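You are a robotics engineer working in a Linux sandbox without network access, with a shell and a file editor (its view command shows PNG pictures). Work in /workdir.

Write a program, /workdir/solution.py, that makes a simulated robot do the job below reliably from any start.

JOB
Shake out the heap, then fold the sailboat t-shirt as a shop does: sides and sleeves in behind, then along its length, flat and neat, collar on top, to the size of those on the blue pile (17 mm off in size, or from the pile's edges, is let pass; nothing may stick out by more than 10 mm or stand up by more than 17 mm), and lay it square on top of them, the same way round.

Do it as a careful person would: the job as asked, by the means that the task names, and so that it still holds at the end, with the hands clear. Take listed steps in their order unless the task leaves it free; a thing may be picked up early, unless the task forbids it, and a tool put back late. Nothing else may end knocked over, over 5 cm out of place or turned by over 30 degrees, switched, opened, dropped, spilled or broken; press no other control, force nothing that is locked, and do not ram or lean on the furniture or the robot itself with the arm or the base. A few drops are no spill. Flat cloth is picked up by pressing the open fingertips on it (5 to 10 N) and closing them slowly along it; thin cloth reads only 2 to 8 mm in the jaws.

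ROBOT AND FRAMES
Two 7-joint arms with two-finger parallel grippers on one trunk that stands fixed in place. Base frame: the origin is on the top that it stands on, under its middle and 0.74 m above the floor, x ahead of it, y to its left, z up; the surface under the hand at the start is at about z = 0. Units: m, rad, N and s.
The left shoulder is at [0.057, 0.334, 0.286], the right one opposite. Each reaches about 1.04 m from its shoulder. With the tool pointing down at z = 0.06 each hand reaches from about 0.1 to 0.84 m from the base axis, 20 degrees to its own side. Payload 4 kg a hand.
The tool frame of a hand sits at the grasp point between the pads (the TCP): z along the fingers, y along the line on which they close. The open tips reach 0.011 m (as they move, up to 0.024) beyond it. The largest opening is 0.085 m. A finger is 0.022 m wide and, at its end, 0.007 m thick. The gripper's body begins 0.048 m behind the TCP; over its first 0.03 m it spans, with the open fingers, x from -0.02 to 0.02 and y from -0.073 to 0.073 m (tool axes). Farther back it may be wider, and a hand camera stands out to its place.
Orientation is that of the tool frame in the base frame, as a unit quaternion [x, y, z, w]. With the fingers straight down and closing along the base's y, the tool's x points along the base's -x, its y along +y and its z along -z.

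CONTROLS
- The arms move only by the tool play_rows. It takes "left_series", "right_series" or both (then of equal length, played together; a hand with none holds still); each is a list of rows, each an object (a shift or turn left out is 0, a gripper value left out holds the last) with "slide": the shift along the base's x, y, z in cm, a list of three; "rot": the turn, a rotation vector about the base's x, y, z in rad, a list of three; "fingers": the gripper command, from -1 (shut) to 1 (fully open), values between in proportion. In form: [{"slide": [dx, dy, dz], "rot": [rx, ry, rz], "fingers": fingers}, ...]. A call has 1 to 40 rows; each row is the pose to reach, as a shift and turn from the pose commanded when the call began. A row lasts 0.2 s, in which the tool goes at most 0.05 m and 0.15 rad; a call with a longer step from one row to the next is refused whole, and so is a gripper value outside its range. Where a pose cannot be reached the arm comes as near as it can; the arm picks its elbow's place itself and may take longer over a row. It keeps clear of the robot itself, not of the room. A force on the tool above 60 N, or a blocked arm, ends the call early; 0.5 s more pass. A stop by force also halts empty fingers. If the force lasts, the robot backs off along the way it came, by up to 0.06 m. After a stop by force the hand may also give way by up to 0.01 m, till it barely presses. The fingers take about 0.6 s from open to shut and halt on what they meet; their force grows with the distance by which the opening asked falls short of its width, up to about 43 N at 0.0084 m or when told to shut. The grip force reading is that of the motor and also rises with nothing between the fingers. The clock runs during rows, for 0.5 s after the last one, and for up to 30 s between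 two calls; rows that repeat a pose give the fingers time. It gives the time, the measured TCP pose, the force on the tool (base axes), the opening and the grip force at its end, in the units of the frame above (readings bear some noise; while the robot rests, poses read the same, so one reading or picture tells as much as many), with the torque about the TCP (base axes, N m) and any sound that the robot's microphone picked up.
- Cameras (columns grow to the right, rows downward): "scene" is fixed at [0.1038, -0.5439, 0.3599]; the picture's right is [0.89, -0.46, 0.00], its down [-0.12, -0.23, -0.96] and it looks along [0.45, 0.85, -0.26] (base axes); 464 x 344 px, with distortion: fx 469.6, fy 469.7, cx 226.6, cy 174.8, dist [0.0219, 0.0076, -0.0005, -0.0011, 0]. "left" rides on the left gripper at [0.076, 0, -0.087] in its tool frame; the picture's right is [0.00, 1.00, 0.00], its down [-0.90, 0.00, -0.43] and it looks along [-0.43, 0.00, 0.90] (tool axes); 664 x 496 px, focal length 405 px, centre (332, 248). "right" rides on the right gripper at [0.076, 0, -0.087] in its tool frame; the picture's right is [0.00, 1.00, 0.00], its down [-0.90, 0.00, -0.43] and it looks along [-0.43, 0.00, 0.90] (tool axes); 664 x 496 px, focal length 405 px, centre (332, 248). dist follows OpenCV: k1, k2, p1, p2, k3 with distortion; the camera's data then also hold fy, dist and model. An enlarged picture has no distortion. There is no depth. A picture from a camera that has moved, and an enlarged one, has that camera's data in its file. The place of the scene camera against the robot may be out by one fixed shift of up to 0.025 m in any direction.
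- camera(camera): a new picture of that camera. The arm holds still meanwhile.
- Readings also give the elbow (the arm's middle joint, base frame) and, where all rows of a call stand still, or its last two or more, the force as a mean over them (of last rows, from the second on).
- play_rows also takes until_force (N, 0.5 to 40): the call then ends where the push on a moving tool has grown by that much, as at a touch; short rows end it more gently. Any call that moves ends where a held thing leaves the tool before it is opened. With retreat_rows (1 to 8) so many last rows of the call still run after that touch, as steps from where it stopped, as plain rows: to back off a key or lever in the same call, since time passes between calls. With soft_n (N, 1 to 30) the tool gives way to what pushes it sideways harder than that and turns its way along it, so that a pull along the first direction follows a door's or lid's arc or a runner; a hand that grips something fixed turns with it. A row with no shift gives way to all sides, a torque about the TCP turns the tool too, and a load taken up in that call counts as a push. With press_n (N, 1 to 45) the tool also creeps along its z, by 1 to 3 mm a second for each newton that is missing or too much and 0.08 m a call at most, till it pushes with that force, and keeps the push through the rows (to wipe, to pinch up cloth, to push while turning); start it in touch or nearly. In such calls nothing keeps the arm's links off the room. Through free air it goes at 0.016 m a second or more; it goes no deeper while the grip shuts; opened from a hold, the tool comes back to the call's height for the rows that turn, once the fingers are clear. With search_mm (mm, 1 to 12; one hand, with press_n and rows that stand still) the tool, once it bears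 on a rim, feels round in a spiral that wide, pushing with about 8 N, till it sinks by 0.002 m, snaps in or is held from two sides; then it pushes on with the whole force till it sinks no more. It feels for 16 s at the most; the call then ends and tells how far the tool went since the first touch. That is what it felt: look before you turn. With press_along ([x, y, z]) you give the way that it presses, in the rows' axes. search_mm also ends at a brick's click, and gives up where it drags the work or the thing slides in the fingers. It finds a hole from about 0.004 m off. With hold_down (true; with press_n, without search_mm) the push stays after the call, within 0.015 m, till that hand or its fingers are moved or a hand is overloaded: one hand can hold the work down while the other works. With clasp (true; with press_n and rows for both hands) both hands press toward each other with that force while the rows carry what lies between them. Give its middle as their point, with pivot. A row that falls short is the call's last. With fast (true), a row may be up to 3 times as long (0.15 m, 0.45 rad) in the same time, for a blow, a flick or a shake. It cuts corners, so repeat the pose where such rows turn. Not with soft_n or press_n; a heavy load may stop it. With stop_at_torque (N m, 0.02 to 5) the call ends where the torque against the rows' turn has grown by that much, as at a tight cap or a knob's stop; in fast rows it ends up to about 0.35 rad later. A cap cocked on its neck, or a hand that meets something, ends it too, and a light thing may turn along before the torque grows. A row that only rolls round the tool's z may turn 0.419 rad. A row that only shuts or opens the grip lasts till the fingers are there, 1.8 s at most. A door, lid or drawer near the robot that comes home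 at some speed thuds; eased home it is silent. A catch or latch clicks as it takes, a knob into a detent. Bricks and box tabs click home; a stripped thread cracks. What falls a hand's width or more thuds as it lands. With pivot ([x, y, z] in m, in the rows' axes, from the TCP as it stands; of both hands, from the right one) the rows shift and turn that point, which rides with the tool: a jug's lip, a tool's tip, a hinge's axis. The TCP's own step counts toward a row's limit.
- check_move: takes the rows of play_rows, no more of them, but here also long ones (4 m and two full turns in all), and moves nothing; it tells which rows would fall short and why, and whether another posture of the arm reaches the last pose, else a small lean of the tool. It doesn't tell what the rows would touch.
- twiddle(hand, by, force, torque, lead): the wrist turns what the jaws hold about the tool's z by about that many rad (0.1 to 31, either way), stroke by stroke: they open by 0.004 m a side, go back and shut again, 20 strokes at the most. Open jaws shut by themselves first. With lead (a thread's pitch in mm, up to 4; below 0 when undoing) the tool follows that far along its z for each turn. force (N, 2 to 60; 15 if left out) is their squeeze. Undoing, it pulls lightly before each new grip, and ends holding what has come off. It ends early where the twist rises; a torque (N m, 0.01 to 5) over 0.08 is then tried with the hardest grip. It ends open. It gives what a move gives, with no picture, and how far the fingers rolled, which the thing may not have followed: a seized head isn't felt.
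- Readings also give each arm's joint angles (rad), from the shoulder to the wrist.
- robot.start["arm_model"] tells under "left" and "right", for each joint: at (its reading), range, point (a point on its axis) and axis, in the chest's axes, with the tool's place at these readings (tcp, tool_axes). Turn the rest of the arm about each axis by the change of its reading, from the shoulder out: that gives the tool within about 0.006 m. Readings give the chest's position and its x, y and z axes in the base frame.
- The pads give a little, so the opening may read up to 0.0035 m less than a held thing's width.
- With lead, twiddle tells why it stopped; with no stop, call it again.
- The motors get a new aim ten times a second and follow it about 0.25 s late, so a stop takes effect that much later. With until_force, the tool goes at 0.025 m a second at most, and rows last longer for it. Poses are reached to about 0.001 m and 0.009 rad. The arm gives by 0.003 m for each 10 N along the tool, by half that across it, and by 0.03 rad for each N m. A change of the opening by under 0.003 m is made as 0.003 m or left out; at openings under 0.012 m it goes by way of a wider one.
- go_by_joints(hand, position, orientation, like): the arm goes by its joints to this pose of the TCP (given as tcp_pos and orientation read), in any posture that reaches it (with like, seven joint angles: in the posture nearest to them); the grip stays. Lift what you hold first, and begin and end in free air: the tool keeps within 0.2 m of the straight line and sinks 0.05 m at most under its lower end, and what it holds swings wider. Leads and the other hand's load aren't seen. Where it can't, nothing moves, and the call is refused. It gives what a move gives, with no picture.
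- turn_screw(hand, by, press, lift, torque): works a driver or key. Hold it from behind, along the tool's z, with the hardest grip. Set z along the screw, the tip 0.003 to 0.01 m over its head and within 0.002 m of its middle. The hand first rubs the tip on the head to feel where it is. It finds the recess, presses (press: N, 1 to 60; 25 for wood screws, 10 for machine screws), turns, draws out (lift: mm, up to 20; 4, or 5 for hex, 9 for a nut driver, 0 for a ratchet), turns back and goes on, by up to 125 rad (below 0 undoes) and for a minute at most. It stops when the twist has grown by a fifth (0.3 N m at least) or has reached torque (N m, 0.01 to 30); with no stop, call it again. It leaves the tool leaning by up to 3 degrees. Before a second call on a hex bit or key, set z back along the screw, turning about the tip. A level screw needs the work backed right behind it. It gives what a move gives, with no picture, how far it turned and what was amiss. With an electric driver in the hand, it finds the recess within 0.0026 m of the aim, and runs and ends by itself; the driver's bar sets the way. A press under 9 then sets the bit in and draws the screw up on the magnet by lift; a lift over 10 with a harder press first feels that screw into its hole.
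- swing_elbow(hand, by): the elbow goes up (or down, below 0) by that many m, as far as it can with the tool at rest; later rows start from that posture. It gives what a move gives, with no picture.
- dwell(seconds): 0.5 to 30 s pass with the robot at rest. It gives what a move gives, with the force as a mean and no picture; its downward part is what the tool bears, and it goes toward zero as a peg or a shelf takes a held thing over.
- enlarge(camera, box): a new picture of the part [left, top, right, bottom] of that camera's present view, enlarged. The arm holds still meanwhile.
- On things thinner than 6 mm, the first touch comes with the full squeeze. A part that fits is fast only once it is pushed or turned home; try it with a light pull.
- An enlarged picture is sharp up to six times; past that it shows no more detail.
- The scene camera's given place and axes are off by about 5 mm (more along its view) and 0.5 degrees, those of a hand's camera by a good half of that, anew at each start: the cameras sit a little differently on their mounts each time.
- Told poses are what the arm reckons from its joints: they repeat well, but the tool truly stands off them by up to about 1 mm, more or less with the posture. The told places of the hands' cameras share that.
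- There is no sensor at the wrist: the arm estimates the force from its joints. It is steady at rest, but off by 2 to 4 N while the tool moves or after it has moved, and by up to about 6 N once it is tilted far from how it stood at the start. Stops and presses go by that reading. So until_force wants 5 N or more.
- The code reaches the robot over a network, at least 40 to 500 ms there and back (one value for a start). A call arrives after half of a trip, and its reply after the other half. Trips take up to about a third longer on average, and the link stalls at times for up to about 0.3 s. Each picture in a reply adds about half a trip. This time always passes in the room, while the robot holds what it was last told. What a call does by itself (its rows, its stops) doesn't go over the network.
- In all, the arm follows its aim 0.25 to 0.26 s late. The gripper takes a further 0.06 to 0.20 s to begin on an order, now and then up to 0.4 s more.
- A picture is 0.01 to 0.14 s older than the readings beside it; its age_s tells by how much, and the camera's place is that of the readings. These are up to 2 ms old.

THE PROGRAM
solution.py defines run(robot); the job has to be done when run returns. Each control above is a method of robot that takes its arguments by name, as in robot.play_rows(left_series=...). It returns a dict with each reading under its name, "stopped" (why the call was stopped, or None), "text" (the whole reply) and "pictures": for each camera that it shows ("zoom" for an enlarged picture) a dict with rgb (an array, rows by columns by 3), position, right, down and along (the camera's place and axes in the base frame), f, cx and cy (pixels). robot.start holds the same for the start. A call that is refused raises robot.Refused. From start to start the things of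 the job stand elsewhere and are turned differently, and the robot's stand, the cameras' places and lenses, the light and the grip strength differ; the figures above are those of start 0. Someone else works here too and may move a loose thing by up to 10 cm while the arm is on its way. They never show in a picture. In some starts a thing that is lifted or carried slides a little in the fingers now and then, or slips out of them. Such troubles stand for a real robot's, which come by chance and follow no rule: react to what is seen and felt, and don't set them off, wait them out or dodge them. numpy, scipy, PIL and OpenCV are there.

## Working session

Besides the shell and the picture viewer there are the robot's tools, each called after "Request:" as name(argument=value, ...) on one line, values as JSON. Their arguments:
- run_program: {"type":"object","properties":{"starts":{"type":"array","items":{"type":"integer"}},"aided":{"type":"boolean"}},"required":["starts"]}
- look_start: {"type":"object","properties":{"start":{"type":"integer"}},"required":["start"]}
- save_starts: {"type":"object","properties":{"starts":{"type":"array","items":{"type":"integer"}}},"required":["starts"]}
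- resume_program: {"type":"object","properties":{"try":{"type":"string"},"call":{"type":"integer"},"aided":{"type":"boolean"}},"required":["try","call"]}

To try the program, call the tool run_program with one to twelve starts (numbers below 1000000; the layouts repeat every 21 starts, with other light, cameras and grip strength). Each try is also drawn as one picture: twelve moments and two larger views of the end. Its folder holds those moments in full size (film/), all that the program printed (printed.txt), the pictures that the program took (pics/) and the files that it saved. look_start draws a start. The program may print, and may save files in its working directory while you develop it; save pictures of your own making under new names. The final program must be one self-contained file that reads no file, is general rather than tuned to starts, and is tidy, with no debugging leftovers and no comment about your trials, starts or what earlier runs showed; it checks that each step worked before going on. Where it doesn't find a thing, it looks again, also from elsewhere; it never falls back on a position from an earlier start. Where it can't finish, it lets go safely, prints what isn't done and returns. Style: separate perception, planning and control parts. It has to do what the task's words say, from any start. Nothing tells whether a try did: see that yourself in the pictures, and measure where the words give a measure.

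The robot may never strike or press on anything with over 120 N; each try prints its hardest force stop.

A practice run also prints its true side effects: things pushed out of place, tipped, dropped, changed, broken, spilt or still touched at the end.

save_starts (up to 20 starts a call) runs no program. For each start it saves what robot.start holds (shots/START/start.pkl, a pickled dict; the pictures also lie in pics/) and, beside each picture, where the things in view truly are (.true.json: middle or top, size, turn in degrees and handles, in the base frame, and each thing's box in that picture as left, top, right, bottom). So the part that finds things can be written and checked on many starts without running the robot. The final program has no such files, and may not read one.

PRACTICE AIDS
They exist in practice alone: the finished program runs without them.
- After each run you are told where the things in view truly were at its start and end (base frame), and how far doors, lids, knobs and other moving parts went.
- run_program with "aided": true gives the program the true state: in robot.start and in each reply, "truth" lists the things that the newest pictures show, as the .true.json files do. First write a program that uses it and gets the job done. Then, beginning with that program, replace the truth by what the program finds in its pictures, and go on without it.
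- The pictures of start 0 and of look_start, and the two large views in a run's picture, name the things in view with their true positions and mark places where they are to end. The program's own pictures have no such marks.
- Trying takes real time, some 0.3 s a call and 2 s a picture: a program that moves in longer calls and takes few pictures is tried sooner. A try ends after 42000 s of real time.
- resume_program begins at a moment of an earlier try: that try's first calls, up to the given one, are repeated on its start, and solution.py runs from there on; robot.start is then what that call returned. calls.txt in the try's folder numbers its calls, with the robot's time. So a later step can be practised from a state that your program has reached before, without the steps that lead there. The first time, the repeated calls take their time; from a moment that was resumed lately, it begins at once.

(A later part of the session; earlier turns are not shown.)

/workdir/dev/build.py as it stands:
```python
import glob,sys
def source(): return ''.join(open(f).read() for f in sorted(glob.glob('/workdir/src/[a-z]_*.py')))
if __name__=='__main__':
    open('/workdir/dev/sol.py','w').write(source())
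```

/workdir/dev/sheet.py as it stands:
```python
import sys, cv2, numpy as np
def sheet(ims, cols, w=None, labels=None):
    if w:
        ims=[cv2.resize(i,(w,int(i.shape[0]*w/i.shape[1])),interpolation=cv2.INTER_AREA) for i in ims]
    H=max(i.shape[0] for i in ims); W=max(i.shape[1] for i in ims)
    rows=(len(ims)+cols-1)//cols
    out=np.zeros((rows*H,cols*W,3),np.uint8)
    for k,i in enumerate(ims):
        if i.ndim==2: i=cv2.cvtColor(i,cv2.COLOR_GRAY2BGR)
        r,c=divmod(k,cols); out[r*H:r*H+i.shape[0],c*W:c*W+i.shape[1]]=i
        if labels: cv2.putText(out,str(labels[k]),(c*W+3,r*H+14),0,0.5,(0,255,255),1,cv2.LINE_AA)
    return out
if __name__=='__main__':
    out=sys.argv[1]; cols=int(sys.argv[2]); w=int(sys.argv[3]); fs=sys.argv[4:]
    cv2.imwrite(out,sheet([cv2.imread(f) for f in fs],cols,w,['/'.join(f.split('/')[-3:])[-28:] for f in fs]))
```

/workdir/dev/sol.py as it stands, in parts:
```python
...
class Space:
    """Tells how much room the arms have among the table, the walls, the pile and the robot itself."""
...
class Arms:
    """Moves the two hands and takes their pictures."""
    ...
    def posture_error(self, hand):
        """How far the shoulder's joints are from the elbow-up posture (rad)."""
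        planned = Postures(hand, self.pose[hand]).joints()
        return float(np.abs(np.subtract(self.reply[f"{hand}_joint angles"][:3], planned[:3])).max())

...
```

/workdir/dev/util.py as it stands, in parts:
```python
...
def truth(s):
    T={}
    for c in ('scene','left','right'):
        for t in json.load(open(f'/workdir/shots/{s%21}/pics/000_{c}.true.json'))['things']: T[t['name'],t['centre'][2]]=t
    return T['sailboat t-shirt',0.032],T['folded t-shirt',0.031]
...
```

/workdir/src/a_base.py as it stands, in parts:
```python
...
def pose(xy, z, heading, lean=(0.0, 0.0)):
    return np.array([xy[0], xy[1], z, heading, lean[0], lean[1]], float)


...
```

View /workdir/start0/pics/000_scene.png

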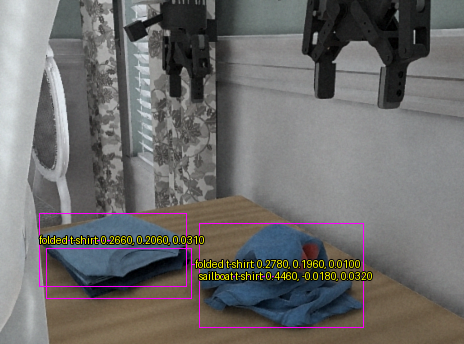

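```bash
cd /workdir && python3 dev/sheet.py view/a.png 4 464 runs/005_start8/film/{03,05,06,07,08}*.png runs/005_start8/pics/{011_scene,014_scene,019_right}.png runs/005_start12/film/{05,06,08,11}*.png; cat runs/005_start8/printed.txt | cut -c1-300 | grep -A1 '^#' | tail -32; cat runs/005_start8/solution.py
```

```text
#3 play_rows real 133.8s t=9.5 stop=None pics=[] l:[0.6194, 0.0548, 0.0262] w=0.0055 F=[-0.3, -0.2, 6.8] r:[0.6662, -0.1389, 0.029] w=0.0064 F=[1.6, 2.0, 7.4]
     {'centre': [0.635, -0.042, 0.03], 'top_z': 0.106, 'own_corners': [[0.709, -0.069, 0.001], [0.64, -0.047, 0.001], [0.619, 0.066, 0.01], [0.654, -0.134, 0.001]], 'lies_open': 0.19, 'neck': [0.566, 0.013, 0.005]}
--
#4 camera real 6.1s t=None stop=None pics=['left'] l:None w=None F=None r:None w=None F=None
     {'centre': [0.635, -0.042, 0.03], 'top_z': 0.107, 'own_corners': [[0.709, -0.069, 0.001], [0.64, -0.047, 0.001], [0.619, 0.066, 0.01], [0.654, -0.134, 0.001]], 'lies_open': 0.19, 'neck': [0.566, 0.013, 0.005]}
#5 camera real 7.9s t=None stop=None pics=['right'] l:None w=None F=None r:None w=None F=None
     {'centre': [0.635, -0.042, 0.03], 'top_z': 0.107, 'own_corners': [[0.709, -0.069, 0.001], [0.64, -0.047, 0.001], [0.619, 0.066, 0.01], [0.654, -0.134, 0.001]], 'lies_open': 0.19, 'neck': [0.566, 0.013, 0.005]}
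#6 play_rows real 96.3s t=13.2 stop=None pics=[] l:[0.4491, 0.072, 0.4654] w=0.0055 F=[2.2, 0.1, -0.3] r:[0.4478, -0.3116, 0.4654] w=0.0064 F=[1.8, 0.3, -0.5]
     {'centre': [0.448, -0.135, 0.367], 'top_z': 0.467, 'own_corners': [[0.442, -0.266, 0.18], [0.447, 0.014, 0.215], [0.45, 0.082, 0.449], [0.445, -0.299, 0.437]], 'lies_open': 0.15, 'neck': [0.442, -0.125, 0.33]}
#7 camera real 4.5s t=None stop=None pics=['scene'] l:None w=None F=None r:None w=None F=None
     {'centre': [0.45, -0.135, 0.367], 'top_z': 0.467, 'own_corners': [[0.455, -0.269, 0.18], [0.457, 0.008, 0.212], [0.45, 0.082, 0.449], [0.445, -0.299, 0.437]], 'lies_open': 0.16, 'neck': [0.435, -0.125, 0.331]}
#8 play_rows real 49.1s t=15.2 stop=stopped in row 6 (right hand): the force on the tool changed by as much as was asked; the commanded pose now lies on the row's line, as far along as the tool got pics=[] l:[0.4493, 0.0884, 0.4659] w=0.0055 F=[2.1, -2.7, -0.3] r:[0.4486, -0.3274, 0.4662] w=0.0064 F
     {'centre': [0.452, -0.136, 0.379], 'top_z': 0.467, 'own_corners': [[0.462, -0.265, 0.193], [0.459, 0.014, 0.227], [0.45, 0.099, 0.45], [0.446, -0.314, 0.438]], 'lies_open': 0.15, 'neck': [0.444, -0.126, 0.346]}
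--
#9 camera real 4.0s t=None stop=None pics=['scene'] l:None w=None F=None r:None w=None F=None
     {'centre': [0.452, -0.136, 0.379], 'top_z': 0.467, 'own_corners': [[0.464, -0.266, 0.194], [0.459, 0.016, 0.228], [0.45, 0.099, 0.45], [0.446, -0.314, 0.438]], 'lies_open': 0.15, 'neck': [0.446, -0.126, 0.346]}
#10 camera real 6.1s t=None stop=None pics=['left'] l:None w=None F=None r:None w=None F=None
     {'centre': [0.452, -0.136, 0.379], 'top_z': 0.467, 'own_corners': [[0.466, -0.265, 0.194], [0.46, 0.015, 0.228], [0.45, 0.099, 0.45], [0.446, -0.314, 0.438]], 'lies_open': 0.15, 'neck': [0.443, -0.126, 0.346]}
#11 play_rows real 57.4s t=17.6 stop=None pics=[] l:[0.4492, 0.0835, 0.5003] w=0.0055 F=[1.2, -1.2, -0.1] r:[0.4483, -0.3189, 0.5239] w=0.0064 F=[4.2, 1.0, -1.3]
     {'centre': [0.451, -0.138, 0.421], 'top_z': 0.517, 'own_corners': [[0.46, -0.28, 0.242], [0.456, 0.006, 0.26], [0.451, 0.094, 0.484], [0.445, -0.306, 0.496]], 'lies_open': 0.15, 'neck': [0.444, -0.131, 0.386]}
#12 camera real 4.2s t=None stop=None pics=['scene'] l:None w=None F=None r:None w=None F=None
     {'centre': [0.451, -0.138, 0.421], 'top_z': 0.517, 'own_corners': [[0.46, -0.281, 0.242], [0.455, 0.006, 0.26], [0.451, 0.094, 0.484], [0.445, -0.306, 0.496]], 'lies_open': 0.15, 'neck': [0.445, -0.131, 0.386]}
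#13 play_rows real 28.3s t=18.9 stop=None pics=[] l:[0.4846, 0.0832, 0.4868] w=0.0055 F=[1.4, -1.5, -0.2] r:[0.5145, -0.3182, 0.4947] w=0.0064 F=[0.8, 2.7, 0.2]
     {'centre': [0.51, -0.134, 0.4], 'top_z': 0.488, 'own_corners': [[0.558, -0.269, 0.219], [0.521, 0.015, 0.245], [0.486, 0.094, 0.471], [0.512, -0.305, 0.466]], 'lies_open': 0.21, 'neck': [0.497, -0.126, 0.364]}
#14 play_rows real 45.4s t=21.2 stop=None pics=[] l:[0.4842, 0.0834, 0.4889] w=0.0515 F=[1.4, -0.1, 0.6] r:[0.5137, -0.3189, 0.5019] w=0.0508 F=[1.1, 0.0, 1.5]
     {'centre': [0.473, -0.017, 0.028], 'top_z': 0.094, 'own_corners': [[0.474, -0.134, 0.001], [0.483, 0.061, 0.001], [0.526, 0.144, 0.046], [0.482, -0.186, 0.007]], 'lies_open': 0.26, 'neck': [0.43, 0.034, 0.008]}
#15 play_rows real 6.7s t=24.5 stop=None pics=[] l:[0.2993, 0.3002, 0.3001] w=0.0515 F=[2.2, -1.0, 0.6] r:[0.4497, -0.1191, 0.4802] w=0.0849 F=[2.2, 0.8, 1.8]
     {'centre': [0.473, -0.017, 0.028], 'top_z': 0.094, 'own_corners': [[0.474, -0.134, 0.001], [0.483, 0.061, 0.001], [0.526, 0.144, 0.046], [0.482, -0.186, 0.007]], 'lies_open': 0.26, 'neck': [0.43, 0.034, 0.008]}
#16 camera real 1.6s t=None stop=None pics=['right'] l:None w=None F=None r:None w=None F=None
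     {'centre': [0.473, -0.017, 0.028], 'top_z': 0.094, 'own_corners': [[0.474, -0.134, 0.001], [0.483, 0.061, 0.001], [0.526, 0.144, 0.046], [0.482, -0.186, 0.007]], 'lies_open': 0.26, 'neck': [0.43, 0.034, 0.008]}
#17 camera real 1.0s t=None stop=None pics=['scene'] l:None w=None F=None r:None w=None F=None
     {'centre': [0.473, -0.017, 0.028], 'top_z': 0.094, 'own_corners': [[0.474, -0.134, 0.001], [0.483, 0.061, 0.001], [0.526, 0.144, 0.046], [0.482, -0.186, 0.007]], 'lies_open': 0.26, 'neck': [0.43, 0.034, 0.008]}
import sys; sys.path.insert(0,'/workdir/dev')
from lib0 import *
def run(robot):
    r=R(robot); S=which(robot); print('start',S, time.strftime('%X'))
    t=shirt(robot.start); s2,s3=np.array(t['own_corners'][2]),np.array(t['own_corners'][3])
    a=np.arctan2(*(s3-s2)[1::-1])-np.arctan2(-0.161,0.125); Rz=Rot.from_euler('z',a)
    gl=s2+Rz.apply([0,-0.014,0]); gr=s3+Rz.apply([0.010,-0.002,0])
    yl,yr=D(132)+a,a-D(5)
    w=0.055; up=np.array([0,0,1.])
    gl[2]=gr[2]=0
    r.path({'left':[(gl+up*0.2,down(yl),fing(w)),(gl+up*0.035,None,None)],'right':[(gr+up*0.2,down(yr),fing(w)),(gr+up*0.035,None,None)]},step=0.045)
    ws=np.linspace(w,0,7)
    if S in (8,15):
        r.path({'left':[(gl+up*0.024,None,None)],'right':[(gr+up*0.024,None,None)]})
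        rows=[{'fingers':fing(w)}]*3+[{'fingers':float(fing(x))} for x in ws]+[{'fingers':-1}]
        o=r.call('play_rows',left_series=rows,right_series=rows,press_n=7); print(o['text'])
    else:
        r.path({'left':[(gl+up*(ext(w)+0.000),None,None)],'right':[(gr+up*(ext(w)+0.000),None,None)]})
        o=r.play({h:[(g+up*(ext(x)-0.0005),r.rot(h),fing(x)) for x in ws] for h,g in(('left',gl),('right',gr))}); print(o['text'])
    r.cam('left'); r.cam('right')
    cy=-0.12; cx=0.45
    r.path({'left':[(gl+up*0.2,None,None),([cx,cy+0.19,0.47],down(D(90)),None)],'right':[(gr+up*0.2,None,None),([cx,cy-0.19,0.47],down(D(-90)),None)]},step=0.045)
    r.cam('scene')
    o=r.path({'left':[([cx,cy+0.29,0.47],None,None)],'right':[([cx,cy-0.29,0.47],None,None)]},step=0.005,until_force=5); print(o['text'])
    r.cam('scene'); r.cam('left')
    pl,pr=r.pos('left')-[0,0.012,0],r.pos('right')+[0,0.012,0]
    sh={8:[(0,0.08),(0,0.08),(0,-0.02),(0,-0.02),(0,0.08),(0,0.08),(0,0),(0,0)],12:[(0.06,0),(0.06,0),(-0.06,0),(-0.06,0),(0.06,0),(0.06,0),(0,0),(0,0)]}.get(S,[(0.05,0.03),(-0.05,-0.03),(0.05,0.03),(-0.05,-0.03),(0.05,0.03),(0,0)])
    r.play({h:[(p+[dx,0,dz],r.rot(h),None) for dx,dz in sh] for h,p in(('left',pl),('right',pr))},fast=True)
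    r.cam('scene')
    xs=[(0.68,0.42),(0.62,0.32),(0.45,0.10),(0.28,0.04)]
    r.path({h:[([x,p[1],z],None,None) for x,z in xs] for h,p in(('left',pl),('right',pr))},step=0.04)
    r.play({h:[(r.pos(h)+up*dz,r.rot(h),0.2) for dz in(0.001,0.002,0.003,0.03,0.07)] for h in('left','right')})
    r.path({'left':[([0.3,0.3,0.3],down(D(60)),None)],'right':[([0.45,cy,0.48],down(0),1)]},step=0.045)
    r.cam('right'); r.cam('scene'); print(time.strftime('%X'))
```

View /workdir/view/a.png

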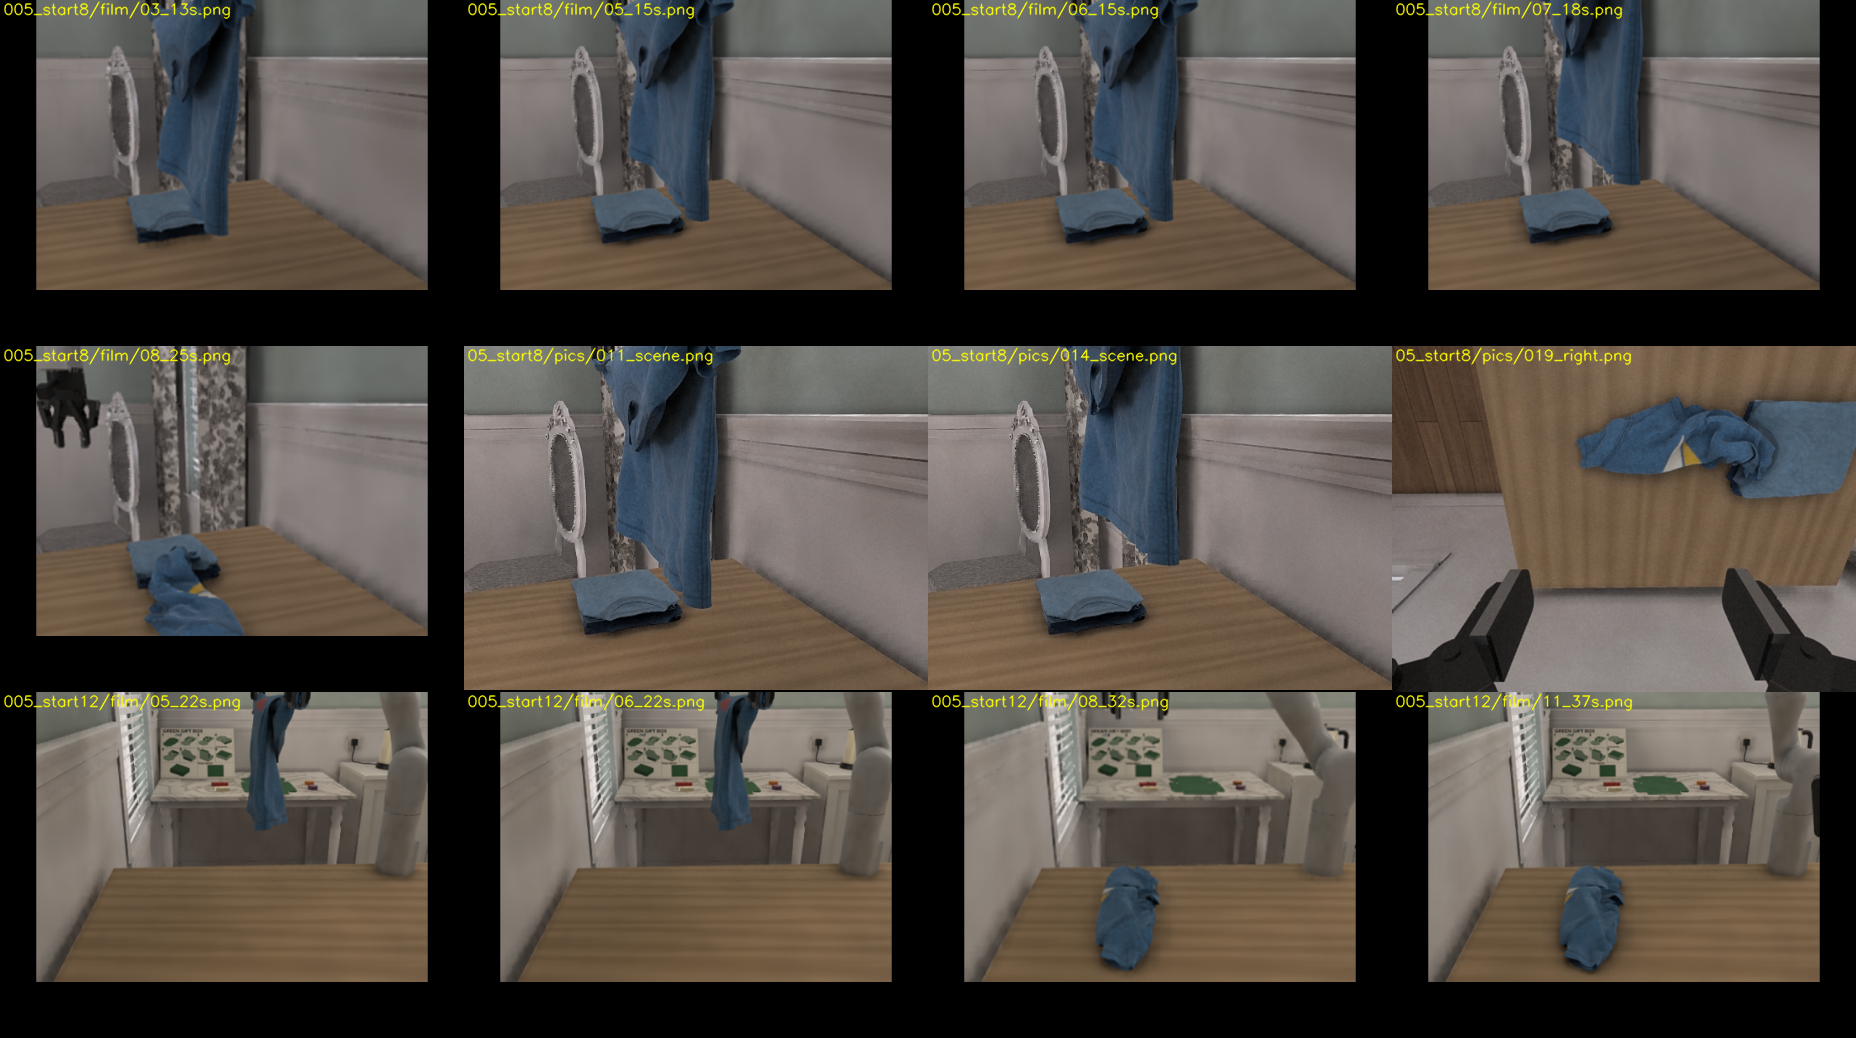

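```bash
cd /workdir && python3 dev/build.py && cd dev && python3 - <<'E'
import pickle,numpy as np,sol,util
np.set_printoptions(precision=2,suppress=True,linewidth=200)
class R: pass
for s in range(21):
    r=R(); r.start=pickle.load(open(f'/workdir/shots/{s}/start.pkl','rb'))
    a=sol.Arms(r,sol.Space()); sh,p=util.truth(s)
    print(s,*[f"{h[0]} {a.pose[h][:4]} q{np.array(r.start[h+'_joint angles'])[[0,1,2,4,6]]} e{a.posture_error(h):.1f}" for h in sol.HANDS],'heap',np.array(sh['centre'][:2]),'pile',np.array(p['centre'][:2]),round(p['yaw']+90))
E
```

```text
0 l [ 0.41  0.21  0.25 -3.15] q[-0.62  0.54 -1.43  0.55  2.22] e1.4 r [ 0.43 -0.17  0.28  3.14] q[-0.16  0.32 -0.78  0.23  2.5 ] e0.8 heap [ 0.45 -0.02] pile [0.27 0.21] -75
1 l [ 0.43  0.15  0.29 -3.14] q[-0.08  0.34 -0.73  0.23  2.47] e0.7 r [ 0.42 -0.18  0.35  3.14] q[-0.2   0.28 -0.82  0.2   2.54] e0.8 heap [ 0.37 -0.06] pile [0.32 0.26] -86
2 l [ 0.36  0.12  0.35 -3.14] q[ 0.3   0.13 -0.35  0.04  2.48] e0.4 r [ 0.43 -0.15  0.27  3.14] q[-0.08  0.35 -0.72  0.24  2.47] e0.7 heap [ 0.58 -0.03] pile [0.35 0.16] 243
3 l [ 0.44  0.14  0.25 -3.14] q[ 0.01  0.39 -0.66  0.25  2.44] e0.7 r [ 0.43 -0.17  0.31  3.14] q[-0.21  0.32 -0.85  0.24  2.49] e0.9 heap [ 0.6  -0.08] pile [0.39 0.25] -76
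4 l [ 0.41  0.21  0.33 -3.14] q[-0.08  0.16 -0.47  0.07  2.74] e0.5 r [ 0.49 -0.23  0.28  3.14] q[-0.45  0.57 -1.15  0.52  2.44] e1.1 heap [ 0.44 -0.03] pile [0.26 0.22] -79
5 l [ 0.54 -0.01  0.26 -3.14] q[ 0.48  0.75 -0.34  0.23  2.4 ] e0.3 r [ 0.32 -0.44  0.26 -3.14] q[-2.32 -0.63 -1.19 -0.58 -1.87] e1.9 heap [ 0.29 -0.33] pile [ 0.26 -0.07] 220
6 l [ 0.48  0.25  0.3  -3.14] q[-0.54  0.56 -1.25  0.53  2.46] e1.2 r [ 0.43 -0.16  0.26  3.14] q[-0.14  0.35 -0.78  0.25  2.47] e0.8 heap [ 0.36 -0.03] pile [0.26 0.27] 267
7 l [ 0.42  0.19  0.33 -3.14] q[-0.03  0.22 -0.51  0.11  2.65] e0.5 r [ 0.49 -0.24  0.24  3.14] q[-0.44  0.54 -1.04  0.47  2.49] e1.0 heap [ 0.6  -0.03] pile [0.34 0.23] 248
8 l [ 0.42  0.2   0.32 -3.14] q[-0.04  0.2  -0.49  0.09  2.69] e0.5 r [ 0.5  -0.22  0.26  3.14] q[-0.39  0.57 -1.08  0.51  2.44] e1.1 heap [ 0.64 -0.04] pile [0.49 0.21] -89
9 l [ 0.41  0.21  0.33 -3.14] q[ 0.02  0.15 -0.36  0.05  2.76] e0.4 r [ 0.44 -0.15  0.24  3.14] q[ 0.    0.37 -0.63  0.23  2.46] e0.6 heap [ 0.54 -0.04] pile [0.38 0.2 ] 266
10 l [ 0.45 -0.08  0.3  -3.14] q[ 0.83  0.65  0.05 -0.03  2.35] e0.0 r [ 0.35 -0.46  0.32 -3.14] q[-0.23  0.02  0.21 -0.01 -2.71] e0.2 heap [ 0.38 -0.31] pile [ 0.54 -0.01] 221
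11 l [ 0.42  0.19  0.32 -3.14] q[-0.04  0.22 -0.52  0.11  2.65] e0.5 r [ 0.43 -0.17  0.27  3.14] q[-0.19  0.32 -0.79  0.24  2.5 ] e0.8 heap [ 0.46 -0.03] pile [0.31 0.26] -83
12 l [ 0.42  0.18  0.31 -3.14] q[-0.04  0.23 -0.53  0.12  2.64] e0.5 r [ 0.41 -0.2   0.32  3.14] q[-0.54  0.38 -1.26  0.36  2.41] e1.3 heap [ 0.65 -0.05] pile [0.52 0.26] -84
13 l [ 0.51  0.19  0.26 -3.14] q[-0.21  0.54 -0.86  0.41  2.49] e0.9 r [ 0.43 -0.17  0.28  3.14] q[-0.16  0.33 -0.79  0.24  2.49] e0.8 heap [ 0.51 -0.06] pile [0.29 0.25] -75
14 l [ 0.44  0.14  0.31 -3.14] q[ 0.11  0.32 -0.52  0.16  2.52] e0.5 r [ 0.41 -0.2   0.32  3.14] q[-0.46  0.31 -1.09  0.28  2.5 ] e1.1 heap [ 0.5  -0.03] pile [0.25 0.14] -62
15 l [ 0.43  0.15  0.26 -3.14] q[-0.04  0.34 -0.65  0.21  2.49] e0.7 r [ 0.41 -0.2   0.34  3.14] q[-0.55  0.37 -1.27  0.35  2.43] e1.3 heap [ 0.64 -0.04] pile [0.44 0.16] -79
16 l [ 0.46 -0.04  0.35 -3.14] q[ 0.74  0.59 -0.01  0.01  2.39] e0.0 r [ 0.32 -0.33  0.27  3.14] q[ 1.75 -0.63  1.07  0.55  2.31] e1.8 heap [ 0.38 -0.28] pile [0.5  0.02] 234
17 l [ 0.46 -0.04  0.35 -3.15] q[ 0.76  0.58  0.04 -0.03  2.42] e0.0 r [ 0.29 -0.35  0.26 -3.14] q[-1.65 -0.43 -1.03 -0.37 -2.4 ] e1.5 heap [ 0.28 -0.42] pile [ 0.57 -0.2 ] 187
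18 l [ 0.41  0.21  0.33 -3.14] q[-0.55  0.33 -1.21  0.31  2.48] e1.2 r [ 0.42 -0.18  0.34  3.14] q[-0.33  0.32 -0.99  0.27  2.48] e1.0 heap [ 0.62 -0.06] pile [0.44 0.27] 266
19 l [0.38 0.5  0.35 3.14] q[ 0.01  0.11  0.57 -0.06 -2.57] e0.6 r [0.37 0.05 0.33 3.14] q[ 0.88  0.43  0.01 -0.    2.27] e0.0 heap [0.48 0.22] pile [0.21 0.2 ] -54
20 l [ 0.46 -0.02  0.35 -3.14] q[ 0.73  0.55  0.02 -0.01  2.43] e0.0 r [ 0.33 -0.43  0.25 -3.14] q[-2.33 -0.64 -1.22 -0.6  -1.88] e2.0 heap [ 0.34 -0.38] pile [ 0.37 -0.03] 234
```

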